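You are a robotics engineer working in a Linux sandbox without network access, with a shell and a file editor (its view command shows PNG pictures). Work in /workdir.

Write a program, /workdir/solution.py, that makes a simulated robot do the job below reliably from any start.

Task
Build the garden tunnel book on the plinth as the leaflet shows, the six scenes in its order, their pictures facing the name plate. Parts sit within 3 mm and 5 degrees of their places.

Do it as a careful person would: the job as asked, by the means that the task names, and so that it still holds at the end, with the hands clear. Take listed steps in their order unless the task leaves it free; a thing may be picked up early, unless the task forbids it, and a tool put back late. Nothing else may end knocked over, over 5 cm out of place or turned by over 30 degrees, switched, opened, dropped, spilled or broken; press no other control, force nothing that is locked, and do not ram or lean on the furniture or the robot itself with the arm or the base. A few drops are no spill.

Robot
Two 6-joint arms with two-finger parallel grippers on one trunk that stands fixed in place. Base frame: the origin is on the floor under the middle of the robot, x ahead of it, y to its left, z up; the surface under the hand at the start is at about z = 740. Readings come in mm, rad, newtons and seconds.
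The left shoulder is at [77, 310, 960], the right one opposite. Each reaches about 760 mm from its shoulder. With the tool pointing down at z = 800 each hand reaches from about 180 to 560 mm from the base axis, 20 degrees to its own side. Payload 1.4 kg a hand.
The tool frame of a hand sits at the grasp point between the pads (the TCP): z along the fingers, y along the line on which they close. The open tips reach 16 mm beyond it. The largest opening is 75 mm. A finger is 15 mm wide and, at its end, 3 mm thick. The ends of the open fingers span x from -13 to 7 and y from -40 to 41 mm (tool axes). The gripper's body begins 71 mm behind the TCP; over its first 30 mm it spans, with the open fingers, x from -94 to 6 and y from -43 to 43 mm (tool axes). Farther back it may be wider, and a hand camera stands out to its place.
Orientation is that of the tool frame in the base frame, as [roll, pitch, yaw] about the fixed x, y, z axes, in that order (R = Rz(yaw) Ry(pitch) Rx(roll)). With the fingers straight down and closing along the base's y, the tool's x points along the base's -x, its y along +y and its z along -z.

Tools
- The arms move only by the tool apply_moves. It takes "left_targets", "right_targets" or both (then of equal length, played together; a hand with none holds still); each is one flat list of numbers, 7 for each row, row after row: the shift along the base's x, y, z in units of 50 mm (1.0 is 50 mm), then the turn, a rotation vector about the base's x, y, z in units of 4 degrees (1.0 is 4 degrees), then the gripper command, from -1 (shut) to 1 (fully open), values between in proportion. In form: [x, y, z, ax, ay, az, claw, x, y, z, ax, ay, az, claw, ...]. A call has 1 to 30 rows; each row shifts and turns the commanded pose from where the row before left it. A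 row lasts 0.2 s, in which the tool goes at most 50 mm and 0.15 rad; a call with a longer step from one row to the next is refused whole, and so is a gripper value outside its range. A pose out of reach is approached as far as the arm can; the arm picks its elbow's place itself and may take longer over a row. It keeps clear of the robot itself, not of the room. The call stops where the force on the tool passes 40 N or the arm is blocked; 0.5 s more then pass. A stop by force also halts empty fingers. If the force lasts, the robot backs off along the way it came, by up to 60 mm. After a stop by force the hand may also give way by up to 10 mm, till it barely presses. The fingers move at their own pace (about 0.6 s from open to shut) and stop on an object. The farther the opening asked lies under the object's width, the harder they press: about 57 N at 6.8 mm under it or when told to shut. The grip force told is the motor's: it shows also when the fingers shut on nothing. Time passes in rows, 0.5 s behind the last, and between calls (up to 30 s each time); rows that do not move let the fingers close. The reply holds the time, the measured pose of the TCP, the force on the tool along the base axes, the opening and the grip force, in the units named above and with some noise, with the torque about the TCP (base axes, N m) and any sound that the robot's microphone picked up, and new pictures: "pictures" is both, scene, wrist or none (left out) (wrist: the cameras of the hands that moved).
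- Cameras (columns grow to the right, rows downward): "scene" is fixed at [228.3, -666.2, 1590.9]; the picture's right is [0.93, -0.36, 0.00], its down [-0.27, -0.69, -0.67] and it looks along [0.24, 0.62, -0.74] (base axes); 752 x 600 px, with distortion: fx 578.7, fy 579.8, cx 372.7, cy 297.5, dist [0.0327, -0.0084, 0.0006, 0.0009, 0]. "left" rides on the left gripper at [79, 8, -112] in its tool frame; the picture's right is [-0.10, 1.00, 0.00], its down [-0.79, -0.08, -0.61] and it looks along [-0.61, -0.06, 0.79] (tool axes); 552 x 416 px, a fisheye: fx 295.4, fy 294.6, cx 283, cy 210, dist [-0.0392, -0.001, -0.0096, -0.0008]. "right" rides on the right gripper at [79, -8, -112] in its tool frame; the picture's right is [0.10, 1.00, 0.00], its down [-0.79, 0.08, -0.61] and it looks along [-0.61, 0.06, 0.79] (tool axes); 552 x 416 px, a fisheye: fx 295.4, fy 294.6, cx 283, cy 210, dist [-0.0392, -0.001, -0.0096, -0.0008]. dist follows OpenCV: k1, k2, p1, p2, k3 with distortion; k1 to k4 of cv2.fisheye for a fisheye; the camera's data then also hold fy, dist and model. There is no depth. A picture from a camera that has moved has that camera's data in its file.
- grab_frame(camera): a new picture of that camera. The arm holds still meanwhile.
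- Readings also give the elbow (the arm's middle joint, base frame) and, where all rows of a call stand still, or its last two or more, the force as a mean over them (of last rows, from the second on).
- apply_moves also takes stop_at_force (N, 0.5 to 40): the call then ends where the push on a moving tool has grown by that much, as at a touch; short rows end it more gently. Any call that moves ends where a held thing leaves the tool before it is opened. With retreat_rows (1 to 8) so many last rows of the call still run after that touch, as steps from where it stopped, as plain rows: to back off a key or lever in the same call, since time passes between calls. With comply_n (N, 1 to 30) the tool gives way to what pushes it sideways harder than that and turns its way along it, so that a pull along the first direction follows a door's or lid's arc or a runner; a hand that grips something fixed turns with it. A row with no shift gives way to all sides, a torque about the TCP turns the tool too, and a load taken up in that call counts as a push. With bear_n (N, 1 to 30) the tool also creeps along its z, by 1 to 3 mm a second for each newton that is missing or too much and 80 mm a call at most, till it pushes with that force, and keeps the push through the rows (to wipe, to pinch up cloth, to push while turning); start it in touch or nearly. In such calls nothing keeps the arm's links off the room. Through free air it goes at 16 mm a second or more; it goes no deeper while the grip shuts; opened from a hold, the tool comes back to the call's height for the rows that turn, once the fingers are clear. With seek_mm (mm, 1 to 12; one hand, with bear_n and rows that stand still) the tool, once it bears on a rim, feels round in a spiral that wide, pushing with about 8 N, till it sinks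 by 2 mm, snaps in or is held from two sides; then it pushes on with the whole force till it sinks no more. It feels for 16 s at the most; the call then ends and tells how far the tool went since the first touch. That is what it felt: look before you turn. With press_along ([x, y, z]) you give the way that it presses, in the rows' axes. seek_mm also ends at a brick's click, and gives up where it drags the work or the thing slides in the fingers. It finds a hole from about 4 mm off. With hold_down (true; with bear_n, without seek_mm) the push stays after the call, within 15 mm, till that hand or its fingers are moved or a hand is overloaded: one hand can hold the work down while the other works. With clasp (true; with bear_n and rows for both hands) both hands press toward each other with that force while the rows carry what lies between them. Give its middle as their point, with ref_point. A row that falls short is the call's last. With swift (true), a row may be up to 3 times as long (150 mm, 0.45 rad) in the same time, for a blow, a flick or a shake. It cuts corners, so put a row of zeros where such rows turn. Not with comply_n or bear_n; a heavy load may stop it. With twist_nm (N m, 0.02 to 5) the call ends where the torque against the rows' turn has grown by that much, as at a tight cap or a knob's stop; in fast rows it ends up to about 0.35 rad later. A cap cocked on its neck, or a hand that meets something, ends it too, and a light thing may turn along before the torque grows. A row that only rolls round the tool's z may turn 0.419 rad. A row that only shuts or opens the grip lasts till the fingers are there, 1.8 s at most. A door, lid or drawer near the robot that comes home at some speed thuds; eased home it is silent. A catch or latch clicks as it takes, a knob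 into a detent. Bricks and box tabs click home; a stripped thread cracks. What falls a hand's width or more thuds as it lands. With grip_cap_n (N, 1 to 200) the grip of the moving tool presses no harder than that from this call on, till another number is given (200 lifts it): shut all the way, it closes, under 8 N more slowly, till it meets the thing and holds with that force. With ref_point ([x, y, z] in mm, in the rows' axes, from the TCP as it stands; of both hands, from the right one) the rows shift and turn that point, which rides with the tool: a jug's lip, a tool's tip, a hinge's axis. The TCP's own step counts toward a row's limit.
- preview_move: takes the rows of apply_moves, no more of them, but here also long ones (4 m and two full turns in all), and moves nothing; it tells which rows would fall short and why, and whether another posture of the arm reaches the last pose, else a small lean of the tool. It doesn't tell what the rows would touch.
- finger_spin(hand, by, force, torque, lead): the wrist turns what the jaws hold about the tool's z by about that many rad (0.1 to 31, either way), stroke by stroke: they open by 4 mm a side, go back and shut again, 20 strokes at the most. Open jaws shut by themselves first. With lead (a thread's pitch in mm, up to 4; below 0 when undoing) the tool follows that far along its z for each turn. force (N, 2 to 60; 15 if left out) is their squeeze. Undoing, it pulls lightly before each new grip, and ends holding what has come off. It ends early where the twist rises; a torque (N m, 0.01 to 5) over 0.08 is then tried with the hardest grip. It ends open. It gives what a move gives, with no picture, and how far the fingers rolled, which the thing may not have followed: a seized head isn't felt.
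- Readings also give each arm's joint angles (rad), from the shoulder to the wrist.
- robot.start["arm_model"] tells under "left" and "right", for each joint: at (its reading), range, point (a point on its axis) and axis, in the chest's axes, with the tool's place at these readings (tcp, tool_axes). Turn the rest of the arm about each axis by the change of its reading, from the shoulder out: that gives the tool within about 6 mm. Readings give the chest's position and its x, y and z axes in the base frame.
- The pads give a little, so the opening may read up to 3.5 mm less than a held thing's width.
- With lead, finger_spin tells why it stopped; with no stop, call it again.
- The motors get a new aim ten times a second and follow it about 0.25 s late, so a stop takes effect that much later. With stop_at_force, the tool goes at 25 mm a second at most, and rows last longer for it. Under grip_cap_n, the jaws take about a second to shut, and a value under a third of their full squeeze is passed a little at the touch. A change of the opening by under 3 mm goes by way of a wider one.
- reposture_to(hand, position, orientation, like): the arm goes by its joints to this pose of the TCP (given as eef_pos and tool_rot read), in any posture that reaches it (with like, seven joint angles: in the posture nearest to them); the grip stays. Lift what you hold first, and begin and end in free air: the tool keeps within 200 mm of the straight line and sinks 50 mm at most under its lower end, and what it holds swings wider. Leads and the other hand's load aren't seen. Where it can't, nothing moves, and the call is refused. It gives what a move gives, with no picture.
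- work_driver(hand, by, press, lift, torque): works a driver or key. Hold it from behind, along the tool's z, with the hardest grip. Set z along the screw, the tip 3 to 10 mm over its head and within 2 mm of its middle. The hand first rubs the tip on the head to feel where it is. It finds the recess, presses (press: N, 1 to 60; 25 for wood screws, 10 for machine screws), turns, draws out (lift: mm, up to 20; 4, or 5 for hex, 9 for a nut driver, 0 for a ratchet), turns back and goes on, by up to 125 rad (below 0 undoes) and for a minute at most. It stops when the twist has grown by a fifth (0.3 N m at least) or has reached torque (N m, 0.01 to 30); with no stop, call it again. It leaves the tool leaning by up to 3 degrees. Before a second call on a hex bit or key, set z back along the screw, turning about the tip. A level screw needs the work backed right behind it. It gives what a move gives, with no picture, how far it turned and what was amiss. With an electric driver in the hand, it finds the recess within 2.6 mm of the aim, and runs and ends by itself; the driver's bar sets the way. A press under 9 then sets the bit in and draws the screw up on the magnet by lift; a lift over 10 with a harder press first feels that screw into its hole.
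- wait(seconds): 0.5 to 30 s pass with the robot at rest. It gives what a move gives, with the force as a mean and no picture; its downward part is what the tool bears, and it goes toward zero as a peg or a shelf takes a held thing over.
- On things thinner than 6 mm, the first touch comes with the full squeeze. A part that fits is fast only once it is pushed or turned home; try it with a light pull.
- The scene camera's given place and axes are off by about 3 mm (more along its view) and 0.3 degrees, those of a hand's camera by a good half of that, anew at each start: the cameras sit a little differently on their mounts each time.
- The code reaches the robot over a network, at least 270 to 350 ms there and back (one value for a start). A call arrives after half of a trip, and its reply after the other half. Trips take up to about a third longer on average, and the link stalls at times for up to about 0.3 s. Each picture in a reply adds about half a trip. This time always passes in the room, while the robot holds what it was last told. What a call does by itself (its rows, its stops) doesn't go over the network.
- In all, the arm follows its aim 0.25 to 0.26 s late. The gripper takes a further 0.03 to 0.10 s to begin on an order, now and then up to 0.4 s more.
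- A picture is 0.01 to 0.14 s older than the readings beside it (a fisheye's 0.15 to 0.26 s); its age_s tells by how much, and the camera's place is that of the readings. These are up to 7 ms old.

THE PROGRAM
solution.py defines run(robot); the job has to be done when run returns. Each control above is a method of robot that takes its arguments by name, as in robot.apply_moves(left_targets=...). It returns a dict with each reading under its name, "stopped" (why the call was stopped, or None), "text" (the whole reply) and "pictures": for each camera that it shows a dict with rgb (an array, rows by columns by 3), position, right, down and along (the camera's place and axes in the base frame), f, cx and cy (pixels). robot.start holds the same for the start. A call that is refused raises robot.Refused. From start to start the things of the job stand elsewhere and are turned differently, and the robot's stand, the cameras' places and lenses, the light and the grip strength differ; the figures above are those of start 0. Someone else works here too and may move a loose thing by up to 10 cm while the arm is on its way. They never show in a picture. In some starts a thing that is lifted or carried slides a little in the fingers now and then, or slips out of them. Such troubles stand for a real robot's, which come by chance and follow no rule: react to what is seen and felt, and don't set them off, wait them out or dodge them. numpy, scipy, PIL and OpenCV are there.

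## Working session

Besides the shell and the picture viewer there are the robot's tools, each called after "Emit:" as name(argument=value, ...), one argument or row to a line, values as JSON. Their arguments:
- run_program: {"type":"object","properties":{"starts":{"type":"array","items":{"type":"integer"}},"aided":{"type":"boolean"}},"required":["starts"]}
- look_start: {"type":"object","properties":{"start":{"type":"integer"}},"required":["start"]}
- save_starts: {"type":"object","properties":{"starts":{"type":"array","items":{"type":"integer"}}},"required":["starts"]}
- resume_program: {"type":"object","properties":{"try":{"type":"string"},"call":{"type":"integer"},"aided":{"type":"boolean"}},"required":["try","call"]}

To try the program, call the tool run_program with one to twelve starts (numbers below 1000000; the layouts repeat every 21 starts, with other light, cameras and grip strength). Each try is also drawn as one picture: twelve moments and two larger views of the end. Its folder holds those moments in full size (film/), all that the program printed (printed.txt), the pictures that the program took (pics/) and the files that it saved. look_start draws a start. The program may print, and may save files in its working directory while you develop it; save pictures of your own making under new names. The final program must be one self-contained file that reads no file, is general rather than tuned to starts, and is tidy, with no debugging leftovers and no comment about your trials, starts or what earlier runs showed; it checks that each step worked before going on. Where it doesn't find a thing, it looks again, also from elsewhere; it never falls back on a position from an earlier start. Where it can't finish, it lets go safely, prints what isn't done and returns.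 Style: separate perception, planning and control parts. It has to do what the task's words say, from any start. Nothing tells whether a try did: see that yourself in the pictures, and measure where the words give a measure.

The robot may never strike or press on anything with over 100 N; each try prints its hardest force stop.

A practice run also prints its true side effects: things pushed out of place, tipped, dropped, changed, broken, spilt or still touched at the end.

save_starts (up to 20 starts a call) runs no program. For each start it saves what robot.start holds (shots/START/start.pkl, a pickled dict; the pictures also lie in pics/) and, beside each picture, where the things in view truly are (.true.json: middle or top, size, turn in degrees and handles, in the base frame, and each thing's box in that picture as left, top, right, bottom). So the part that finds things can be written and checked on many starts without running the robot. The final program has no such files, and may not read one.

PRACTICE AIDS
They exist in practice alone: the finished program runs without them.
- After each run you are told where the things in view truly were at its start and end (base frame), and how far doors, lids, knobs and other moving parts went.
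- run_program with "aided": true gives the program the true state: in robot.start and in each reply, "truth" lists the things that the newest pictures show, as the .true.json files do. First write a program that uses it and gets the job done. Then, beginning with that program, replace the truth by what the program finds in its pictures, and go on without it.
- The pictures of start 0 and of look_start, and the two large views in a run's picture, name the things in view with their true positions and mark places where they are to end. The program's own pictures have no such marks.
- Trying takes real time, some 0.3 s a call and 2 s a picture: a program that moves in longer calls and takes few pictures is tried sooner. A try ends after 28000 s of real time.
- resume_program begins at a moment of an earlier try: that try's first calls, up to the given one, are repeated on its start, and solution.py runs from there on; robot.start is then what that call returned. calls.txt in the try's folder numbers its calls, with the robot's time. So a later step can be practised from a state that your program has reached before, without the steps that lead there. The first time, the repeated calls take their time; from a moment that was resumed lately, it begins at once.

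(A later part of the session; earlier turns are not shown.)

```bash
cd /workdir && cat src/c_perception.py
```

```text
# ---------------------------------------------------------------- perception: pictures and edges

def tone(rgb):
    """Brightness and two hues as logarithms: their steps do not depend on the light."""
    log = np.log(np.asarray(rgb, np.float32) + 12)
    red, green, blue = log[..., 0], log[..., 1], log[..., 2]
    return np.stack([(red + green + blue) / 3, 2 * (red - green), 1.5 * ((red + green) / 2 - blue)], -1)


class Picture:
    """A picture of a hand's fisheye camera."""
    RADIUS = 283

    def __init__(self, data):
        self.rgb = data["rgb"].astype(np.float32)
        self.focal = np.array([data["f"], data["fy"]])
        self.centre = np.array([data["cx"], data["cy"]])
        self.dist = np.array(data["dist"], float)
        axes = np.transpose([data["right"], data["down"], data["along"]])
        self.pose = frame(Rotation.from_matrix(axes).as_matrix(), data["position"])

    def stretch(self, angle):
        square, k = np.minimum(angle, 1.3) ** 2, self.dist
        return 1 + square * (k[0] + square * (k[1] + square * (k[2] + square * k[3])))

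    def project(self, points):
        off = np.hypot(points[..., 0], points[..., 1]) + 1e-9
        angle = np.arctan2(off, points[..., 2])
        return points[..., :2] * (angle * self.stretch(angle) / off)[..., None] * self.focal + self.centre

    def rays(self, pixels):
        flat = (pixels - self.centre) / self.focal
        off = angle = np.linalg.norm(flat, axis=-1, keepdims=True) + 1e-9
        for _ in range(6):
            angle = off / self.stretch(angle)
        return np.concatenate([flat * np.sin(angle) / off, np.cos(angle)], -1)

    def shows(self, pixels):
        size = self.rgb.shape[1::-1]
        inside = ((pixels > 3) & (pixels < np.subtract(size, 4))).all(-1)
        return inside & (np.linalg.norm(pixels - self.centre, axis=-1) < self.RADIUS)

    def sample(self, pixels):
        pixels = pixels.astype(np.float32)
        return cv2.remap(self.rgb, pixels[..., 0], pixels[..., 1], cv2.INTER_LINEAR,
                         borderMode=cv2.BORDER_REPLICATE)

    def edges(self, pixels, normals, steps, reach):
        """Along each normal: where edges lie, and how well each matches the expected step of tone."""
        offsets = np.arange(-reach - 2, reach + 2.01, 0.5)
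        lines = pixels[:, None] + offsets[:, None] * normals[:, None]
        aside = (normals[:, ::-1] * (1, -1))[:, None]
        profile = sum(self.sample(lines + k * aside) for k in (-1, 0, 1)) / 3
        tones = tone(profile)
        change = tones[:, 4:] - tones[:, :-4]
        size = np.linalg.norm(steps, axis=1, keepdims=True)
        match = np.einsum("nsc,nc->ns", change, steps / size)
        likeness = match / (np.linalg.norm(change, axis=2) + 0.02)
        slope = np.linalg.norm(profile[:, 4:] - profile[:, :-4], axis=2) * (match > 0)
        before, here, after = slope[:, :-2], slope[:, 1:-1], slope[:, 2:]
        fine = np.clip(0.25 * (after - before) / np.maximum(2 * here - after - before, 1e-6), -0.5, 0.5)
        quality = np.clip((match - 0.04) / (0.35 * size), 0, 1) * np.clip((likeness - 0.3) / 0.4, 0, 1)
        return offsets[3:-3] + fine, quality[:, 1:-1] * ((here > before) & (here >= after))


class Shape:
    """A solid made of convex pieces, with points along its edges."""
    SPACING = 2.5

    def __init__(self, pieces, back=None):
        self.hulls = [np.array(vertices, float) for _, vertices in pieces]
        every = np.concatenate(self.hulls)
        self.low, self.high = every.min(0) - 0.1, every.max(0) + 0.1
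        self.middle = (self.low + self.high) / 2
        planes, points, tangents = [], [], []
        self.tags = []  # DEV
        for vertices in self.hulls:
            hull = ConvexHull(vertices)
            planes.append(np.unique(hull.equations.round(6) + 0.0, axis=0))
            for (face, corner), other in np.ndenumerate(hull.neighbors):
                if other > face and hull.equations[face, :3] @ hull.equations[other, :3] < 0.9999:
                    a, b = vertices[np.delete(hull.simplices[face], corner)]
                    length = np.linalg.norm(b - a)
                    count = round(length / self.SPACING)
                    points += [a + (b - a) * (k + 0.5) / count for k in range(count)]
                    tangents += [(b - a) / length] * count
                    self.tags += [(len(planes) - 1, *np.delete(hull.simplices[face], corner), (k + .5) / count) for k in range(count)]  # DEV
        most = max(map(len, planes))
        self.planes = np.array([np.resize(p, (most, 4)) for p in planes], np.float32)
        self.points, self.tangents = np.array(points), np.array(tangents)
        self.vertices = every[ConvexHull(every).vertices]
        self.colours = np.array([[COLOURS[colour]] * most for colour, _ in pieces], np.float32)
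        if back:
            self.colours[self.planes[..., 1] > 0.9] = COLOURS[back]

    def cast(self, origin, rays):
        """The rays that hit, with depth, colour and normal of each hit."""
        with np.errstate(divide="ignore", invalid="ignore"):
            a, b = (self.low - origin) / rays, (self.high - origin) / rays
            near = np.flatnonzero(np.maximum(np.minimum(a, b).max(1), 0) < np.maximum(a, b).min(1))
            normals = self.planes[..., :3]
            slope = normals.transpose(1, 0, 2) @ rays[near].T.astype(np.float32)
            depth = -(normals @ origin.astype(np.float32) + self.planes[..., 3]).T[..., None] / slope
        entries = np.where(slope < 0, depth, -np.inf)
        entry, leave = entries.max(0), np.where(slope >= 0, depth, np.inf).min(0)
        entry = np.where((entry < leave) & (entry > 0), entry, np.inf)
        hit = np.flatnonzero(np.isfinite(entry.min(0)))
        piece = entry[:, hit].argmin(0)
        face = entries[:, piece, hit].argmax(0)
        return near[hit], entry[piece, hit], self.colours[piece, face], normals[piece, face]

    def clearance(self, points):
        """About how far each point lies outside the solid."""
        return (self.planes[..., :3] @ points.T + self.planes[..., 3:]).max(1).min(0)


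def cast(solids, camera, rays):
    """Depth and expected colour along a camera's rays; solids are pairs of shape and pose."""
    depth = (TABLE - 5 - camera[2, 3]) / np.minimum(rays @ camera[2, :3], -1e-6)
    colour = np.tile(np.float32(COLOURS["table"]), (len(rays), 1))
    for shape, pose in solids:
        local = inv(pose) @ camera
        index, far, paint, normal = shape.cast(local[:3, 3], rays @ local[:3, :3].T)
        front = far < depth[index]
        shade = 0.5 + 0.5 * np.clip(normal[front] @ pose[2, :3], -0.3, 1)
        depth[index[front]], colour[index[front]] = far[front], paint[front] * shade[:, None]
    return depth, colour


def visible_edges(picture, camera, solids, shape, pose):
    """Indices of a shape's edge points that should show, and the step of tone across each."""
    local = inv(camera) @ pose
    points = apply(local, shape.points)
    pixels = picture.project(points)
    index = np.flatnonzero(picture.shows(pixels))
    far = np.linalg.norm(points[index], axis=1)
    index = index[cast(solids, camera, points[index] / far[:, None])[0] > far - 0.4]
    along = picture.project(points[index] + shape.tangents[index] @ local[:3, :3].T) - pixels[index]
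    normals = along[:, ::-1] * (-1, 1) / (np.linalg.norm(along, axis=1, keepdims=True) + 1e-9)
    beside = np.concatenate([pixels[index] + k * normals for k in (-1.6, -0.4, 0.4, 1.6)])
    tones = tone(cast(solids, camera, picture.rays(beside))[1]).reshape(4, -1, 3)
    steps = tones[2] - tones[1]
    size = np.linalg.norm(steps, axis=1)
    clean = (size > 0.2) & (np.linalg.norm(tones[3] - tones[0] - steps, axis=1) < 0.5 * size)
    return index[clean], steps[clean]


class Outline:
    """One body's visible edge points in one picture, and the edges found near them."""

    def __init__(self, body, picture, camera, solids, mask):
        self.body, self.picture = body, picture
        pose = body.pose()
        index, steps = visible_edges(picture, camera, solids, body.shape, pose)
        pixels = picture.project(apply(inv(camera) @ pose, body.shape.points[index]))
        free = ~mask[pixels[:, 1].astype(int), pixels[:, 0].astype(int)] | isinstance(body, Finger)
        self.index, self.steps = index[free], steps[free]

    def search(self, camera, spread, limit):
        """Looks for edges as far as the uncertainty of the body's pose, or the limit in pixels, allows."""
        shape, picture = self.body.shape, self.picture
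        local = inv(camera) @ self.body.pose()
        own = shape.points[self.index]
        points = apply(local, own)
        self.pixels = picture.project(points)
        moves = np.stack([picture.project(points + 0.01 * axis) - self.pixels for axis in local[:3, :3].T], 1) / 0.01
        along = np.einsum("nc,ncp->np", shape.tangents[self.index], moves)
        length = np.linalg.norm(along, axis=1) + 1e-9
        self.normals = along[:, ::-1] * (-1, 1) / length[:, None]
        across = np.einsum("ncp,np->nc", moves, self.normals)
        self.slopes = np.c_[across, np.radians(np.cross(own - shape.middle, across))]
        self.share = np.minimum(length, 1)
        self.width = np.clip(np.sqrt(((self.slopes @ spread) * self.slopes).sum(1)), 0.6, limit)
        self.places, self.quality = picture.edges(self.pixels, self.normals, self.steps,
                                                  int(2.5 * self.width.max() + 2))

    def match(self, motion):
        """Information on the body's pose from the edges nearest to where a small motion puts it."""
        expected = self.slopes @ motion
        nearness = np.exp(-0.5 * ((self.places - expected[:, None]) / (1.5 * self.width[:, None])) ** 2)
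        best = np.arange(len(expected)), (self.quality * nearness).argmax(1)
        found, quality = self.places[best], self.quality[best]
        miss = found - expected
        self.hits = (np.abs(miss) < 1) & (quality > 0.3)
        self.score = self.share @ self.hits / self.share.sum()
        self.found, self.expected, self.good = found, expected, quality  # DEV
        weight = quality * self.share / (1 + (miss / self.width) ** 2) ** 2 / (2 * self.width) ** 2
        return (self.slopes.T * weight) @ self.slopes, (self.slopes.T * weight) @ found


class Scan:
    """A picture laid flat on the table. Slides a thing's expected colours over it to find the thing."""
    CELL, LEVEL = 4.0, TABLE + 12
    LOW, HIGH = np.array([130, -680]), np.array([780, 680])

    def __init__(self, picture, camera, solids, mask):
        self.camera = camera
        self.cells, rays = self.grid(self.LOW, self.HIGH)
        pixels = picture.project(rays)
        self.valid = picture.shows(pixels) & (rays @ camera[2, :3] < -0.35)
        columns, rows = pixels[self.valid].astype(int).T
        depth, colours = cast(solids, camera, rays[self.valid])
        known = np.zeros_like(self.cells)
        known[self.valid] = colours
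        self.valid[self.valid] = ~mask[rows, columns] & (
            camera[2, 3] + depth * (rays[self.valid] @ camera[2, :3]) < TABLE + 35)
        seen = cv2.blur(picture.sample(pixels), (2, 2)) / 2 + picture.sample(pixels) / 2
        bare = self.valid & (known == COLOURS["table"]).all(-1) & (np.abs(self.cells[..., 0] - 430) < 230)
        self.tones = tone(seen * COLOURS["table"] / (np.median(seen[bare], axis=0) if bare.any() else 128))
        self.explained = self.likeness(known)
        self.gains = {}

    def grid(self, low, high):
        xs, ys = (np.arange(a, b + 0.1, self.CELL) for a, b in zip(low, high))
        cells = np.stack(np.broadcast_arrays(xs[:, None], ys, self.LEVEL), -1)
        rays = apply(inv(self.camera), cells)
        return cells, rays / np.linalg.norm(rays, axis=-1, keepdims=True)

    def likeness(self, colour):
        expected = tone(colour)
        spread = np.float32([0.45, 0.11, 0.13]) + 0.2 * np.abs(expected - tone(COLOURS["table"]))
        return np.exp(-0.5 * (((self.tones - expected) / spread) ** 2).sum(-1)) * self.valid

    def merits(self, group, pose):
        """For the group moved to each cell: the share of its area that explains the picture better."""
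        points = np.concatenate([apply(pose @ local, shape.vertices) for shape, local in group])
        eye = self.camera[:3, 3]
        flat = eye + (points - eye) * (eye[2] - self.LEVEL) / np.maximum(eye[2] - points[:, 2:], 60)
        half = (np.abs(flat - pose[:3, 3]).max(0)[:2] // self.CELL + 4) * self.CELL
        cells, rays = self.grid(pose[:2, 3] - half, pose[:2, 3] + half)
        colours = cast([(shape, pose @ local) for shape, local in group], self.camera, rays.reshape(-1, 3))[1]
        hit = (colours != COLOURS["table"]).any(1).reshape(cells.shape[:2])
        ring = cv2.dilate(hit.astype(np.uint8), np.ones((5, 5), np.uint8)) > hit
        layers = [(self.explained - 0.7 * self.valid, ring)]
        palette, index = np.unique((colours // 12 + 0.5) * 12, axis=0, return_inverse=True)
        for k, colour in enumerate(map(tuple, palette)):
            area = hit & (index.reshape(hit.shape) == k)
            if area.sum() > 0.015 * hit.sum():
                if colour not in self.gains:
                    self.gains[colour] = self.likeness(colour) - self.explained
                layers.append((self.gains[colour], area))
        return sum(cv2.filter2D(gain.astype(np.float32), -1, area.astype(np.float32), borderType=cv2.BORDER_CONSTANT)
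                   for gain, area in layers) / max(hit.sum(), 1)

    def best(self, group, pose, yaws, radius):
        """Merit and pose of the best match, with the pose turned by each yaw and shifted by up to a radius."""
        near = np.linalg.norm(self.cells[..., :2] - pose[:2, 3], axis=-1) < radius
        found = []
        for yaw in yaws:
            turned = frame(turn(z=yaw)[:3, :3] @ pose[:3, :3], pose[:3, 3])
            merits = np.where(near, self.merits(group, turned), -1)
            cell = np.unravel_index(merits.argmax(), merits.shape)
            found.append((merits[cell], shift(*self.cells[cell][:2] - pose[:2, 3]) @ turned))
        return max(found, key=lambda match: match[0])

    def nearby(self, group, pose):
        """Merit and pose of a group that may have been pushed away from a pose."""
        _, pose = self.best(group, pose, range(-40, 41, 10), 140)
        return self.best(group, pose, range(-9, 10, 3), 50)

    def anywhere(self, group, rest):
        """Merit and pose of a group, whose first shape is about alike when turned round, anywhere in view."""
        spots = self.cells[self.valid][:, :2]
        middle = np.average(spots, 0, np.linalg.norm(spots - self.camera[:2, 3], axis=1) ** -2)
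        _, pose = self.best(group[:1], shift(*middle, TABLE) @ rest, range(0, 180, 9), np.inf)
        _, pose = self.best(group, pose, range(0, 360, 90), 100)
        return self.best(group, pose, range(-12, 13, 3), 50)
```

```bash
cd /workdir && cat src/d_world.py
```

```text
# ---------------------------------------------------------------- perception: the estimate

class Body:
    """A rigid thing whose pose is estimated relative to what carries it."""

    def __init__(self, world, name, shape=None):
        self.world, self.name, self.shape = world, name, shape
        self.rows = world.add_rows(np.zeros(6))
        self.parent = self.anchor = self.pivot = None

    def put(self, parent, local, doubt, pivot=np.eye(4)):
        """Starts the body's estimate anew; the doubt is about the axes of its pivot."""
        self.parent, self.anchor, self.pivot = parent, local @ pivot, inv(pivot)
        self.world.reset(self.rows, doubt)

    def local(self):
        return self.anchor @ step(self.world.state[self.rows]) @ self.pivot

    def pose(self):
        return self.parent.pose() @ self.local() if self.parent else self.local()

    def root(self):
        """The thing that carries this one and stands on the table or is held."""
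        return self.parent.root() if isinstance(self.parent, Body) else self

    def found(self):
        return self.root().anchor is not None

    def outer(self):
        return apply(self.pose(), self.shape.vertices)

    def motions(self):
        """How each number of the estimate moves the body."""
        if not self.parent:
            motions, carrier = np.zeros((6, len(self.world.state))), np.eye(4)
        else:
            motions, carrier = self.parent.motions(), self.parent.pose()
        motions[:, self.rows] += adjoint(carrier @ self.anchor @ shift(*self.world.state[self.rows][:3]))
        return motions


class Finger(Body):
    pass


class Hand:
    """A tool's true pose: its reading, corrected for the errors of the arm's foot, joints and links.
    The joints' errors turn the tool everywhere, but hardly shift it in the middle of its work."""
    OFFSET, SAG, STRETCH = [1, 1, 1.3, 3, 2.5, 2.5], [0.7] * 3, [1.0] * 3
    PLAY = np.array([0.08, 0.08, 0.08, 0.12, 0.12, 0.15])

    def __init__(self, world, side, start):
        self.world, self.side = world, side
        self.arm = Arm(start["arm_model"][side], np.array(start["chest position"]))
        middle = shift(500, 0.75 * self.arm.base[1], 800)
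        joints = self.arm.solve(middle @ DOWN)[0]
        _, points, axes = self.arm.chain(joints)
        self.usual_loads = self.arm.loads(joints)
        self.usual_shifts = np.radians(np.cross(axes, middle[:3, 3] - points)).T
        self.foot = Body(world, side + " foot")
        self.foot.put(None, middle, (3, 3, 3, 0.6, 0.6, 0.6))
        self.rows = world.add_rows(np.r_[self.OFFSET, self.PLAY, self.SAG, self.STRETCH])
        self.shape = Shape(palm_pieces())
        self.fingers = [Finger(world, side + " finger", Shape(finger_pieces(sign))) for sign in (-1, 1)]
        self.reading = self.joints = self.opening = self.known = None
        self.read(start)
        self.camera = Body(world, side + " camera")
        self.camera.put(self, inv(self.reading) @ Picture(start["pictures"][side]).pose, (1.5, 1.5, 1.5, 0.2, 0.2, 0.2))

    def read(self, reply):
        joints = np.array(reply[self.side + "_joint angles"])[Arm.MOVING]
        if self.joints is not None:
            self.world.fade(self.rows[6:12], np.exp(-np.sqrt(np.abs(joints - self.joints).max() / 0.5)), self.PLAY)
        rot = Rotation.from_euler("xyz", reply[self.side + "_tool_rot"]).as_matrix()
        self.joints, self.reading, self.known = joints, frame(rot, reply[self.side + "_eef_pos"]), None
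        self.opening = reply[self.side + "_opening"]
        for finger, sign in zip(self.fingers, (-1, 1)):
            finger.put(self, shift(y=sign * self.opening / 2), (0.2, 0.4, 0.2, 0.1, 0.1, 0.1))

    def correct(self, reading, joints):
        """The true pose for a reading, and how the arm's errors move it."""
        errors = self.world.state[self.rows]
        loads = self.arm.loads(joints) - self.usual_loads
        angles = errors[:6] + errors[6:12] + np.r_[0, loads * errors[12:15], 0, 0]
        bent, points, axes = self.arm.chain(joints + np.radians(angles))
        links = np.diff(points[1:5], axis=0)
        links /= np.linalg.norm(links, axis=1, keepdims=True)
        moved = errors[15:] @ links - self.usual_shifts @ errors[:6]
        turns = np.r_[np.radians(np.cross(points + moved, axes)).T, axes.T]
        motions = np.c_[turns, turns, turns[:, 1:4] * loads, np.r_[links.T, np.zeros((3, 3))]]
        motions[:3, :6] -= self.usual_shifts
        foot = self.foot.pose() @ inv(self.foot.anchor)
        return foot @ shift(*moved) @ bent @ inv(self.arm.chain(joints)[0]) @ reading, adjoint(foot) @ motions

    def current(self):
        if self.known is None or self.known[0] is not self.world.state:
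            self.known = self.world.state, self.correct(self.reading, self.joints)
        return self.known[1]

    def pose(self):
        return self.current()[0]

    def motions(self):
        motions = self.foot.motions()
        motions[:, self.rows] = self.current()[1]
        return motions

    def reading_for(self, pose):
        """The reading at which the tool truly has this pose."""
        reading = pose
        for _ in range(3):
            reading = reading @ inv(self.correct(reading, self.arm.solve(reading)[0])[0]) @ pose
        return reading


class World:
    """A Kalman filter over the arms' errors and all things' poses."""
    MISFIT = np.array([0.15, 0.15, 0.15, 0.15, 0.15, 0.15])
    LIMITS = (14, 10, 7, 5, 3.3, 2.2, 1.4, 0.9, 0.6)

    def __init__(self, start):
        self.state, self.spread = np.zeros(0), np.zeros((0, 0))
        self.hands = {side: Hand(self, side, start) for side in SIDES}
        self.things = {name: Body(self, name, shape) for name, shape in kit().items()}
        for holders in BOARDS.values():
            for name in holders:
                self.stand(self.things[name])

    def stand(self, part, lean=0):
        """Starts anew on a part that stands in its holder, where a thin one can lean either way."""
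        board = next(name for name in BOARDS if part.name in BOARDS[name])
        doubt = (1.5, 1, 0.4, 0.3, 1, 0.5) if part.name in WALLS else (1, 0.5, 0.4, 1 if lean else 3.5, 0.3, 0.6)
        part.put(self.things[board], shift(*BOARDS[board][part.name], HOLDER_FLOOR) @ turn(x=lean), doubt)

    def jostle(self, body):
        """Allows for what a touch may have done to a thing on the table and to the parts in its holders."""
        if not body.parent:
            self.loosen(body, (2.5, 2.5, 0, 0, 0, 0.8))
        if body.name in BOARDS:
            for part in self.riders(body):
                self.stand(part)

    def other(self, hand):
        return self.hands[SIDES[hand.side == "left"]]

    def add_rows(self, doubt):
        rows = len(self.state) + np.arange(len(doubt))
        self.state, self.spread = np.pad(self.state, (0, len(rows))), np.pad(self.spread, (0, len(rows)))
        self.reset(rows, doubt)
        return rows

    def fade(self, rows, kept, doubt):
        """Keeps only a share of what is known about these rows."""
        self.state = self.state.copy()
        self.state[rows] *= kept
        self.spread[rows] *= kept
        self.spread[:, rows] *= kept
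        self.spread[rows, rows] += (1 - kept ** 2) * np.square(doubt)

    def reset(self, rows, doubt):
        self.fade(rows, 0, doubt)

    def loosen(self, body, doubt):
        self.spread[body.rows, body.rows] += np.square(doubt)

    def placed(self):
        return [body for body in self.things.values() if body.found()]

    def missing(self):
        return [body for body in self.things.values() if not body.parent and not body.found()]

    def held(self, hand):
        return next((body for body in self.things.values() if body.parent is hand), None)

    def riders(self, body):
        return [rider for thing in self.things.values() if thing.parent is body
                for rider in [thing] + self.riders(thing)]

    def solids(self, spared=()):
        hands = list(self.hands.values())
        bodies = self.placed() + hands + hands[0].fingers + hands[1].fingers
        return [(body.shape, body.pose()) for body in bodies if body not in spared]

    def save(self):
        places = {body: (body.parent, body.anchor, body.pivot) for body in self.things.values()}
        return self.state.copy(), self.spread.copy(), places

    def restore(self, saved):
        self.state, self.spread = saved[0].copy(), saved[1].copy()
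        for body, place in saved[2].items():
            body.parent, body.anchor, body.pivot = place

    def mask(self, hand, picture):
        """The pixels that the camera's own gripper may cover."""
        mask = np.zeros(picture.rgb.shape[:2], np.uint8)
        view = inv(hand.camera.pose())
        for body in hand.fingers + [hand]:
            pixels = picture.project(apply(view @ body.pose(), body.shape.points))
            cv2.fillConvexPoly(mask, cv2.convexHull(pixels.round().astype(np.int32)), 1)
        return cv2.dilate(mask, np.ones((5, 5), np.uint8)) > 0

    def relative(self, bodies, viewer):
        """How the estimate moves each body, about its own middle, relative to the viewer."""
        own = viewer.motions()
        return np.concatenate([adjoint(inv(body.pose() @ shift(*body.shape.middle))) @ (body.motions() - own)
                               for body in bodies])

    def outlines(self, hand, picture, bodies):
        camera, solids, mask = hand.camera.pose(), self.solids(), self.mask(hand, picture)
        found = [Outline(body, picture, camera, solids, mask) for body in bodies]
        return [outline for outline in found if len(outline.index) > 8]

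    def observe(self, hand, picture, bodies):
        """Fits the bodies' edges to a picture, coarse to fine. Returns the outline of each body in view."""
        prior, outlines, moved, widest = self.state, [], np.inf, np.inf
        for limit in self.LIMITS:
            if limit > 1.5 * widest:
                continue
            if moved > 0.7:
                outlines, moved = self.outlines(hand, picture, bodies), 0
            if not outlines:
                self.state = prior
                return {}
            links = self.relative([outline.body for outline in outlines], hand.camera)
            spread = links @ self.spread @ links.T + np.diag(np.tile(self.MISFIT ** 2, len(outlines)))
            blocks = [slice(6 * k, 6 * k + 6) for k in range(len(outlines))]
            for outline, block in zip(outlines, blocks):
                outline.search(hand.camera.pose(), spread[block, block], limit)
            widest = max(outline.width.max() for outline in outlines)
            before, motion = links @ (self.state - prior), np.zeros(len(spread))
            info, pull = np.zeros_like(spread), np.zeros(len(spread))
            for _ in range(5):
                for outline, block in zip(outlines, blocks):
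                    info[block, block], pull[block] = outline.match(motion[block])
                    if limit < 1 and outline.score < 0.3:
                        info[block, block], pull[block] = 0, 0
                gain = np.linalg.inv(np.eye(len(spread)) + info @ spread)
                change = gain @ (pull + info @ before)
                motion = spread @ change - before
            self.state = prior + self.spread @ links.T @ change
            moved += max(np.abs(outline.slopes @ motion[block]).max() for outline, block in zip(outlines, blocks))
        shared = links @ self.spread
        self.spread = self.spread - shared.T @ gain @ info @ shared
        self.spread = (self.spread + self.spread.T) / 2
        return {outline.body: outline for outline in outlines}

    def survey(self, hand, picture):
        """Fits all that should be in view. Returns the outline of each body."""
        return self.observe(hand, picture, self.placed() + ([] if self.held(hand) else hand.fingers))

    def group(self, body):
        """The shapes of a thing and of all that it carries, with their poses relative to it."""
        def local(thing):
            return np.eye(4) if thing is body else local(thing.parent) @ thing.local()
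        return [(thing.shape, local(thing)) for thing in [body] + self.riders(body)]

    def scan(self, hand, picture, spared=()):
        return Scan(picture, hand.camera.pose(), self.solids(spared), self.mask(hand, picture))

    def set_down(self, body, pose, doubt=100):
        """Starts anew on a thing that stands on the table. Only the roof can lie askew, on a board's edge."""
        high, askew = (4, 4) if body.name == "roof" else (0.1, 0.05)
        height = BOARD_TOP / 2 if body.name == "roof" else 0
        body.put(None, shift(z=height) @ level(pose), (doubt, doubt, high, askew, askew, min(doubt, 20)))

    def discover(self, hand, picture):
        """Searches a picture for the things that are not found yet, the clearest first."""
        missing = self.missing()
        while missing:
            scan = self.scan(hand, picture)
            merit, pose, body = max(((*scan.anywhere(self.group(body), np.eye(4)), body) for body in missing),
                                    key=lambda match: match[0])
            note("discover", body.name, merit, unstep(pose))  # DEV
            if merit < 0.2:
                return
            missing.remove(body)
            saved = self.save()
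            self.set_down(body, pose)
            outlines = self.observe(hand, picture, [body] + self.riders(body))
            note("  fit", scores(outlines), unstep(body.pose()))  # DEV
            if support(outlines, [body]) < 0.6:
                self.restore(saved)

    def guesses(self, hand, picture, body):
        """The ways in which a body may have moved unseen, each as a change of the estimate."""
        def pushed():
            scan = self.scan(hand, picture, [body] + self.riders(body))
            self.set_down(body, scan.nearby(self.group(body), body.pose())[1])

        if not body.parent:
            return [pushed]
        if isinstance(body.parent, Hand):
            return [lambda: self.loosen(body, (8, 0.5, 8, 2, 12, 1))]
        if body.parent.name in BOARDS:
            return [lambda: self.stand(body, 4), lambda: self.stand(body, -4)]
        return [lambda: self.loosen(body, (3, 3, 6, 3, 3, 2))]

    def track(self, hand, picture, body):
        """Fits a picture. Where the body or its carrier fits badly, tries whether it has moved.
        Returns the outline of each body in view."""
        prior = self.save()
        outlines = self.survey(hand, picture)
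        for thing in dict.fromkeys([body.root(), body]):
            bodies = [thing] + self.riders(thing)
            for guess in self.guesses(hand, picture, thing):
                length, share = extent(outlines, bodies), support(outlines, bodies)
                if length < 30 or share > 0.5:
                    break
                fitted = self.save()
                self.restore(prior)
                guess()
                changed = self.save()
                others = self.survey(hand, picture)
                better = support(others, bodies)
                note("   second guess", thing.name, length, share, extent(others, bodies), better)  # DEV
                if better > 0.5 and better * extent(others, bodies) > 1.3 * share * length + 10:
                    prior, outlines = changed, others
                else:
                    self.restore(fitted)
        note("   look", hand.side[0], body.name, scores(outlines))  # DEV
        return outlines

    def plate_side(self, hand, picture):
        """The sign of y at the plinth's end that bears the name plate; 0 if no end is in plain view."""
        camera, pose = hand.camera.pose(), self.things["plinth"].pose()
        eye = apply(inv(pose), camera[:3, 3])
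        side = np.sign(eye[1])
        spots = np.array(corners(range(-66, 67, 4), (side * 60.5,), (18, 21)))
        points = apply(inv(camera) @ pose, spots)
        far, pixels = np.linalg.norm(points, axis=1), picture.project(points)
        slant = (abs(eye[1]) - 60) / far.mean()
        if slant < 0.3 or not picture.shows(pixels).all():
            return 0
        columns, rows = pixels.astype(int).T
        free = ~self.mask(hand, picture)[rows, columns] & (cast(self.solids(), camera, points / far[:, None])[0] > far - 3)
        if free.mean() < 0.8:
            return 0
        tones, off = tone(picture.sample(pixels[None])[0]), np.abs(spots[:, 0])
        contrast = np.median(tones[free & (off < 27)], 0) - np.median(tones[free & (off > 33)], 0)
        note("plate", side, slant, contrast)  # DEV
        self.contrast = side, slant, contrast  # DEV
        brassy = contrast @ (1, -0.5, 1)
        return side if brassy > 0.45 else -side if brassy < 0.2 else 0


def extent(outlines, bodies):
    """How many points along the bodies' edges a picture should show."""
    return sum(outlines[body].share.sum() for body in bodies if body in outlines)


def support(outlines, bodies):
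    """The share of the bodies' visible edges that a picture bears out."""
    hits = sum(outlines[body].share @ outlines[body].hits for body in bodies if body in outlines)
    return hits / max(extent(outlines, bodies), 1)
```

```bash
cd /workdir && cat src/f_planning.py
```

```text
# ---------------------------------------------------------------- planning: grips and seats

TIP = 15.0     # from the tool's grasp point to the fingertips
ROOM = 0.04    # the least distance of a joint from its limit


class Handle:
    """Where fingertips take a thing: x lies along the pads, y across them and z points up."""

    def __init__(self, pose, width, below, play):
        self.pose, self.width, self.below, self.play = pose, width, below, play
        self.opening = width + 2 * play

    def tool(self, flip, tilt):
        return self.pose @ turn(z=flip) @ turn(y=-tilt) @ DOWN @ shift(z=-TIP)


RIMS = [Handle(shift(x, 0, 17) @ turn(z=90), 17, 9, 2.8) for x in both(65.5)]


def handle_of(name):
    if name in SCENES:
        return Handle(shift(z=61), 2.2, 13, 9)
    if name == "crest":
        return Handle(shift(z=31), 4, 16, 10)
    if name == "roof":
        return Handle(shift(z=11.5), 24, 11, 12)
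    return Handle(shift(3.5, 0, 72) @ turn(z=90), 15, 28, 8)


class Seat:
    """Where a part belongs. Its mouth is the pose at which the part begins to enter, between its guides."""

    def __init__(self, carrier, local, depth, guides=(), slack=1.3):
        self.carrier, self.local, self.depth, self.guides, self.slack = carrier, local, depth, guides, slack

    def mouth(self):
        pose = (self.carrier.pose() if self.carrier else np.eye(4)) @ self.local @ shift(z=self.depth)
        if self.guides:
            a, b = (apply(inv(pose) @ body.pose(), point) for body, point in self.guides)
            pose = pose @ shift(*(a + b)[:2] / 2) @ turn(z=np.degrees(np.arctan((a - b)[1] / (a - b)[0])))
        return pose

    def pose(self):
        return self.mouth() @ shift(z=-self.depth)

    def offset(self, part):
        """How far the part's foot is off sideways, and how high it is above the mouth."""
        foot = part.shape.vertices[part.shape.vertices[:, 2] < 0.1]
        offsets = apply(inv(self.mouth()) @ part.pose(), foot) - foot
        return float(np.abs(offsets[:, :2]).max()), float(offsets[:, 2].mean())


def seats_of(world, name):
    things = world.things
    plinth = things["plinth"]
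    walls = [things[wall] for wall in WALLS if things[wall].parent is plinth and wall != name]
    if name in SCENES:
        y = 40 - 16 * SCENES.index(name)
        guides = [(wall, (4, y * np.sign(wall.local()[1, 1]), 88)) for wall in walls]
        return [Seat(plinth, shift(0, y, 26), 76, guides)]
    if name == "roof":
        guides = [(wall, (0, 0, 98)) for wall in walls]
        return [Seat(plinth, shift(z=102) @ turn(z=yaw), 10, guides) for yaw in (0, 180)]
    if name == "crest":
        roof = things["roof"]
        return [Seat(roof, turn(z=0 if roof.local()[0, 0] > 0 else 180) @ shift(z=6), 16, slack=0.8)]
    slots = [turn(z=yaw) @ shift(-53, 0, 12) for yaw in (0, 180)]
    return [Seat(plinth, slot, 14) for slot in slots if all(gap(slot, wall.local())[0] > 50 for wall in walls)]


class Grip:
    """A hand's way to hold a handle."""

    def __init__(self, hand, handle, flip, tilt, seat=None):
        self.hand, self.handle, self.seat = hand, handle, seat
        self.held = handle.tool(flip, tilt)
        self.name = "%s flip %d tilt %d" % (hand.side, flip, tilt)  # DEV

    def tipped(self, pose):
        """A thing's pose, tipped about its foot as far as the arm's reach demands; the angle; the joints' room."""
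        def tip(lean):
            return pose @ step(np.r_[0, 0, 0, lean * self.handle.pose[:3, 0]])

        way = max((-1, 1), key=lambda sign: self.hand.arm.room(tip(5 * sign) @ self.held))
        for lean in range(25):
            tool = tip(way * lean) @ self.held
            room = room_at(self.hand, tool, shift(z=10) @ tool)
            if room > ROOM or room < -1.5:
                break
        return tip(way * lean), lean, room

    def settled(self, part):
        """The part's pose in the hand, once the pads have shut on it where it stands."""
        axes = frame(self.handle.pose[:3, :3])
        off = unstep(inv(axes) @ self.held @ inv(self.hand.pose()) @ part.pose() @ axes)
        return inv(self.held) @ axes @ step(off * (1, 0, 1, 0, 1, 0)) @ inv(axes)

    def holds(self):
        return max(0.4, self.handle.width - 3.5) < self.hand.opening < self.handle.width + 2.5


def room_at(hand, *poses):
    """How far the joints stay from their limits at these poses, both truly and as they are read."""
    return hand.arm.room(*poses, *map(hand.reading_for, poses))


def hand_points(hand, opening):
    """Points on the gripper and its camera, in the tool's frame."""
    fingers = [finger.shape.points[::3] + (0, sign * opening / 2, 0) for finger, sign in zip(hand.fingers, (-1, 1))]
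    lens = hand.camera.anchor[:3, 3] + corners((-10, 22), both(15), (-25, 6))
    return np.concatenate(fingers + [hand.shape.points[::3], lens])


def distance_to(bodies, points):
    """About how far points stay from the bodies, up to 40 mm."""
    least = 40
    for body in bodies:
        local = apply(inv(body.pose()), points)
        local = local[((local > body.shape.low - 40) & (local < body.shape.high + 40)).all(1)]
        if len(local):
            least = min(least, body.shape.clearance(local).min())
    return least


def clearance(world, points, spared=()):
    """How far points stay from the table and from all things but the spared ones."""
    return min(points[:, 2].min() - TABLE, distance_to([body for body in world.placed() if body not in spared], points))


def plan_grip(world, part, seats):
    """The easiest way to take a part and bring it to one of its seats."""
    handle, pose, options = handle_of(part.name), part.pose(), []
    for hand, flip, tilt in itertools.product(world.hands.values(), (0, 180), range(-15, 36, 5)):
        grip = Grip(hand, handle, flip, tilt)
        taken, lean, room = grip.tipped(pose)
        if room < ROOM or clearance(world, apply(taken @ grip.held, hand_points(hand, handle.opening)), [part]) < 2:
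            continue
        for seat in seats:
            low = seat.pose() @ grip.held
            if room_at(hand, low) < ROOM or clearance(world, apply(low, hand_points(hand, handle.width + 7)), [part]) < 1.5:
                continue
            _, slant, far = grip.tipped(seat.mouth())
            if slant <= 5:
                cost = abs(tilt - 8) / 10 + (lean + slant) / 2 + 10 * max(0, 0.15 - room) + 10 * max(0, 0.25 - far)
                options.append((cost, Grip(hand, handle, flip, tilt, seat)))
    return cheapest(options)


def cheapest(options):
    return min(options, key=lambda option: option[0], default=(0, None))[1]


# ---------------------------------------------------------------- planning: the plinth's place

REACH = 400.0   # from an arm's foot: here its wrist can turn the two walls to face each other


def askew(world, pose):
    """By how much a pose of the plinth is turned from the line on which the walls are brought."""
    board = world.things["wall board"].pose()[:3, 3]
    base = min((hand.arm.base for hand in world.hands.values()), key=lambda base: np.linalg.norm(board - base))
    return (heading(pose) - np.degrees(np.arctan2(pose[1, 3] - base[1], pose[0, 3] - base[0])) + 90) % 180 - 90


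def within_reach(world):
    pose = world.things["plinth"].pose()
    return abs(askew(world, pose)) < 9 and all(
        abs(np.linalg.norm(pose[:2, 3] - hand.arm.base[:2]) - REACH) < 30 for hand in world.hands.values())


def swept(body, poses):
    """Points round the body's foot at each of these poses."""
    foot = body.shape.points[body.shape.points[:, 2] < 2][::2] * (1, 1, 0) + (0, 0, BOARD_TOP / 2)
    return np.concatenate([apply(pose, foot) for pose in poses])


def plan_slide(world):
    """Poses through which the plinth slides to where both arms reach it, clear of the boards."""
    plinth, options = world.things["plinth"], []
    start, base = plinth.pose(), world.hands["left"].arm.base
    ideal = base[0] + np.sqrt(REACH ** 2 - base[1] ** 2)
    for x, y, late in itertools.product((0, -12, 12), (0, -12, 12, -24, 24), (1, 2, 3)):
        way = (ideal + x, y) - start[:2, 3]
        yaw = -askew(world, shift(*way) @ start)
        path = [shift(share * way[0], share ** late * way[1]) @ start @ turn(z=share ** late * yaw)
                for share in np.linspace(0, 1, 13)[1:]]
        board, roof = (distance_to([world.things[name] for name in names], swept(plinth, path[2:]))
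                       for names in (BOARDS, ["roof"]))
        options.append((np.hypot(x, y) + late + 4 * max(0, 25 - board) + 2 * max(0, 25 - max(roof, 0)), path))
    return cheapest(options)


def plan_drag(world, path):
    """The grip on the plinth's rim that gets farthest along a path, and the poses that it gets to."""
    plinth, options = world.things["plinth"], []
    for hand, rim, flip, tilt in itertools.product(world.hands.values(), RIMS, (0, 180), range(-10, 31, 5)):
        tool, points = rim.tool(flip, tilt), hand_points(hand, rim.opening)
        room, count = room_at(hand, shift(z=12) @ plinth.pose() @ tool), -1
        for pose in [plinth.pose()] + path:
            here = room_at(hand, pose @ tool)
            if min(here, room) < ROOM or clearance(world, apply(pose @ tool, points), [plinth]) < 5:
                break
            room, count = min(room, here), count + 1
        if count > 1:
            cost = abs(tilt) / 10 + 10 * max(0, 0.3 - room) - 10 * count
            options.append((cost, (Grip(hand, rim, flip, tilt), path[:count])))
    return cheapest(options) or (None, [])


def free_seats(world, part, path):
    """Places on the table, near a part, at which it is out of the way of the plinth's path and of all else."""
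    others = [body for body in world.placed() if body is not part]
    lane = swept(world.things["plinth"], path)
    poses = [shift(x, y, TABLE) @ turn(z=heading(part.pose()) + yaw)
             for x, y, yaw in itertools.product((320, 360), range(-320, 321, 40), (0, 90))]
    poses = [pose for pose in poses if distance_to(others, swept(part, [pose])) > 15
             and np.linalg.norm(lane - pose[:3, 3], axis=1).min() > 130]
    return [Seat(None, pose, 0, slack=8) for pose in sorted(poses, key=lambda pose: gap(pose, part.pose())[0])[:8]]


# ---------------------------------------------------------------- planning: paths and views

RUNG = 12.0    # the step in which hands rise and sink
APART = 12.0   # the least distance between the arms on their ways
TIPS = np.array([[0, 0, TIP]])


def rise(hand, pose, load, height):
    """Poses that lift the tool until its load is above a height. The hand leans as its reach demands."""
    middle = apply(pose, (load.min(0) + load.max(0)) / 2)
    out = apply(pose, Arm.WRIST)[:2] - hand.arm.base[:2]
    axis = np.array([out[1], -out[0], 0]) / np.linalg.norm(out)
    path, lean = [], 0
    while not path or apply(path[-1], load)[:, 2].min() < height:
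        rung = shift(*middle) @ step(np.r_[0, 0, RUNG * len(path), lean * axis]) @ shift(*-middle) @ pose
        if lean >= 50 or room_at(hand, rung) > ROOM:
            path.append(rung)
        else:
            lean += 1
    return path


def ladder(hand, pose, far):
    """Poses from one upward, until the fingertips have risen that far."""
    return rise(hand, pose, TIPS, apply(pose, TIPS)[0, 2] + far - 0.5)


def bridge(hand, start, goal, load):
    """Poses between two others, by way of the joints, on which the load keeps its height."""
    a, b = hand.arm.solve(start)[0], hand.arm.solve(goal)[0]
    count = int(np.abs(b - a).max() / 0.05) + 1
    floor = min(apply(pose, load)[:, 2].min() for pose in (start, goal))
    path = [hand.arm.chain(a + (b - a) * k / count)[0] for k in range(1, count)]
    return [shift(z=max(0, floor - apply(pose, load)[:, 2].min())) @ pose for pose in path]


def route(world, hand, goal):
    """Three legs of poses that take the tool up, over all things and down to a pose."""
    part = world.held(hand)
    load = np.array(corners(both(7), both(hand.opening / 2 + 3), (TIP,)))
    if part:
        load = apply(part.local(), part.shape.vertices)
    tops = [body.outer()[:, 2].max() for body in world.placed() if not isinstance(body.parent, Hand)]
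    height = 20 + (max(tops) if not world.missing() else TABLE + 150)
    up, down = rise(hand, hand.pose(), load, height), rise(hand, goal, load, height)
    return up[1:], bridge(hand, up[-1], down[-1], load) + down[-1:], down[-2::-1]


def rest_pose(hand):
    return shift(280, 1.2 * hand.arm.base[1], 950) @ DOWN


def arm_balls(hand, pose):
    """Centres and radii of balls that cover a hand and its forearm."""
    joints = hand.arm.chain(hand.arm.solve(pose)[0])[1]
    own = apply(pose, [(-10, 0, -15), (-45, 0, -85), (-45, 0, -150), (25, 0, -135), (85, 0, -122)])
    return np.r_[own, np.linspace(joints[2], joints[3], 5), joints[4:5]], np.r_[40, 65, 45, 25, 25, [50] * 6]


def arms_apart(hand, pose, other, other_pose):
    (a, a_radii), (b, b_radii) = arm_balls(hand, pose), arm_balls(other, other_pose)
    return (np.linalg.norm(a[:, None] - b, axis=2) - a_radii[:, None] - b_radii).min()


def leeway(world, hand, goal):
    """How far a hand's route to a pose stays from the other arm."""
    other = world.other(hand)
    return min(arms_apart(hand, pose, other, other.pose()) for leg in route(world, hand, goal) for pose in leg)


def view_pose(target, yaw, pitch, distance, aim):
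    """A tool pose whose camera sees the target by an angle off the fingers' direction."""
    pose = turn(z=yaw) @ turn(y=-pitch) @ DOWN
    ray = np.array([-np.sin(np.radians(aim)), 0, np.cos(np.radians(aim))])
    return shift(*target) @ pose @ shift(*-(distance * ray + (79, 0, -112)))


def plan_overview(hand, spot, yaw):
    """Where a hand looks down on a spot of the table as steeply as it can; the yaw counts toward the other hand."""
    for pitch, distance in itertools.product(range(0, 41, 5), (350, 320)):
        pose = view_pose((*spot, TABLE), -yaw * np.sign(hand.arm.base[1]), pitch, distance, 17)
        if room_at(hand, pose) > 0.1:
            return pose
    return None


def plan_watch(world, hand, target, facing, tools):
    """Where a hand has a good view of a face while the other hand takes these poses."""
    options = []
    for yaw, pitch, distance in itertools.product(range(10, 131, 15), (45, 35, 25), (280, 310, 340, 380)):
        pose = view_pose(target, -yaw * np.sign(hand.arm.base[1]), pitch, distance, 22)
        ray = (target - apply(pose, (79, 0, -112))) / distance
        options.append((min(abs(ray @ facing), 0.7) - distance / 500, len(options), pose))
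    for _, _, pose in sorted(options, reverse=True):
        if (room_at(hand, pose) > 0.1 and min(arms_apart(hand, pose, world.other(hand), tool) for tool in tools) > 25
                and clearance(world, apply(pose, hand_points(hand, 75))) > 30 and leeway(world, hand, pose) > APART):
            return pose
    return None
```

```bash
cd /workdir && cat runs/015_start81/notes.txt | cut -c1-260 | head -90
```

```text
== step 0 call 0 t 0.00 real 0 cpu 0
   view l f 72/73 f 78/76
discover wall board 0.41 [558. 236. 740.  -0.  -0. -93.]
  fit BL 728/78 W1 183/71 W2 210/66 blue 27/91 yell 135/74 gree 50/50 pink 84/83 [553.23 234.51 740.     0.    -0.   -93.4 ]
discover plinth 0.22 [546. -80. 740.   0.   0. 105.]
  fit plin 81/79 [541.6  -79.39 740.    -0.     0.   104.53]
discover roof 0.04 [418. 428. 740.   0.   0.  21.]
   view l plin 291/48 BL 496/74 W1 184/76 W2 181/58 blue 28/91 yell 166/67 gree 219/70 pink 96/93 f 71/76 f 78/80
   look l plinth plin 286/53 BL 506/74 W1 185/75 W2 181/58 blue 28/91 yell 168/64 gree 223/69 pink 96/91 f 71/76 f 78/79
discover roof board 0.01 [ 482. -364.  740.    0.    0.   99.]
   view l plin 371/8 BL 327/93 blue 92/99 yell 122/76 gree 47/60 pink 130/89 f 72/75 f 78/80
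   second guess plinth 371.26 0.09 457.25 0.11
   look l plinth plin 371/8 BL 329/92 blue 92/100 yell 122/76 gree 46/62 pink 132/90 f 72/75 f 78/80
discover roof board 0.36 [ 562. -324.  740.    0.    0.  -87.]
  fit BR 231/97 purp 36/91 crea 47/51 [ 561.32 -323.35  740.      0.     -0.    -88.13]
discover roof 0.08 [ 474. -468.  740.    0.    0.  138.]
   view r plin 236/7 cres 48/87 BL 7/0 BR 782/90 purp 95/78 crea 173/75 f 76/68 f 72/58
   second guess plinth 236.59 0.10 191.90 0.54
   look r plinth plin 191/53 cres 48/87 BL 7/56 BR 782/90 purp 96/89 crea 175/78 f 76/68 f 70/57
discover roof 0.11 [ 474. -444.  740.    0.    0.  138.]
   view r plin 470/19 cres 13/91 BL 292/84 BR 507/84 blue 22/88 yell 17/43 purp 192/79 pink 45/86 crea 147/96 f 76/71 f 73/64
   second guess plinth 470.94 0.20 497.84 0.28
   look r plinth plin 470/19 cres 13/91 BL 293/78 BR 509/84 blue 22/88 yell 17/43 purp 192/79 pink 44/85 crea 147/96 f 76/71 f 73/64
discover roof 0.56 [ 478. -448.  740.    0.    0.  141.]
  fit roof 531/82 [ 472.22 -445.25  748.17   -0.18    0.17  139.82]
   view r plin 490/9 BL 396/86 BR 34/97 W1 159/96 W2 3/68 blue 12/99 yell 82/70 gree 50/74 pink 67/85 crea 17/100 f 75/70 f 73/75
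   second guess plinth 490.20 0.09 259.74 0.32
   look r plinth plin 490/9 BL 396/85 BR 34/96 W1 158/96 W2 3/68 blue 12/100 yell 82/71 gree 50/74 pink 67/85 crea 17/100 f 75/70 f 73/75
== step 1 call 13 t 41.80 real 92 cpu 19
drag right flip 180 tilt 10 12 [324.58   0.   740.     0.     0.   131.41]
   second guess plinth 510.87 0.05 502.56 0.05
   look r plinth plin 510/5 cres 25/68 BL 462/92 BR 698/92 W1 131/90 blue 31/88 yell 79/67 purp 199/83 pink 81/89 crea 134/66 f 59/98 f 51/82
!! the plinth is not where it was; trying again
drag right flip 180 tilt 10 12 [324.58   0.   740.     0.     0.   131.41]
   second guess plinth 514.36 0.07 438.96 0.03
   look r plinth plin 514/6 cres 25/58 BL 432/93 BR 696/93 W1 111/86 blue 42/81 yell 52/64 purp 193/83 pink 84/84 crea 150/68 f 60/91 f 56/89
!! the plinth is not where it was; trying again
drag right flip 180 tilt 10 12 [324.58   0.   740.     0.     0.   131.41]
   second guess plinth 508.71 0.07 406.00 0.33
   look r plinth plin 508/7 cres 27/60 BL 427/93 BR 698/89 W1 115/87 blue 42/81 yell 54/67 purp 192/82 pink 83/81 crea 118/59 f 60/98 f 54/87
!! the plinth is not where it was; trying again
drag right flip 180 tilt 10 12 [324.58   0.   740.     0.     0.   131.41]
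   second guess plinth 513.49 0.07 396.00 0.31
   look r plinth plin 513/6 cres 27/59 BL 432/93 BR 704/89 W1 116/86 blue 42/82 yell 52/76 purp 200/86 pink 85/86 crea 134/76 f 60/98 f 56/87
!! the plinth is not where it was; trying again
drag right flip 180 tilt 10 12 [324.58   0.   740.     0.     0.   131.41]
   second guess plinth 511.51 0.07 394.00 0.31
   look r plinth plin 511/6 cres 25/51 BL 431/92 BR 702/94 W1 116/86 blue 42/85 yell 53/69 purp 193/84 pink 84/85 crea 137/62 f 60/98 f 56/85
!! the plinth is not where it was
!! NOT DONE
!! calls 23 robot time 72.80 real 139
plinth [503.43 -53.59 740.     0.     0.    99.65]
roof [ 473.28 -444.93  748.3    -0.22    0.28  139.89]
crest [ 627.77 -373.92  748.6    -0.17    0.17  -88.55]
wall board [547.63 231.79 739.98   0.02   0.07 -98.12]
roof board [ 560.57 -317.    740.02    0.01   -0.02  -88.62]
first wall [554.21 281.44 748.48   0.24   0.35 -98.11]
second wall [562.16 336.45 748.76   0.48   0.4  -97.99]
blue [602.86 153.09 748.56  -2.53   3.02 -98.22]
yellow [515.87 165.08 749.07  -2.38   2.91 -98.07]
green [472.33 171.35 748.66  -2.42   3.04 -97.96]
purple [ 514.57 -245.75  748.64    2.58   -2.48  -88.57]
pink [559.29 159.04 748.89  -2.43   3.03 -97.97]
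cream [ 580.56 -244.57  748.3     2.7    -2.61  -88.53]
```

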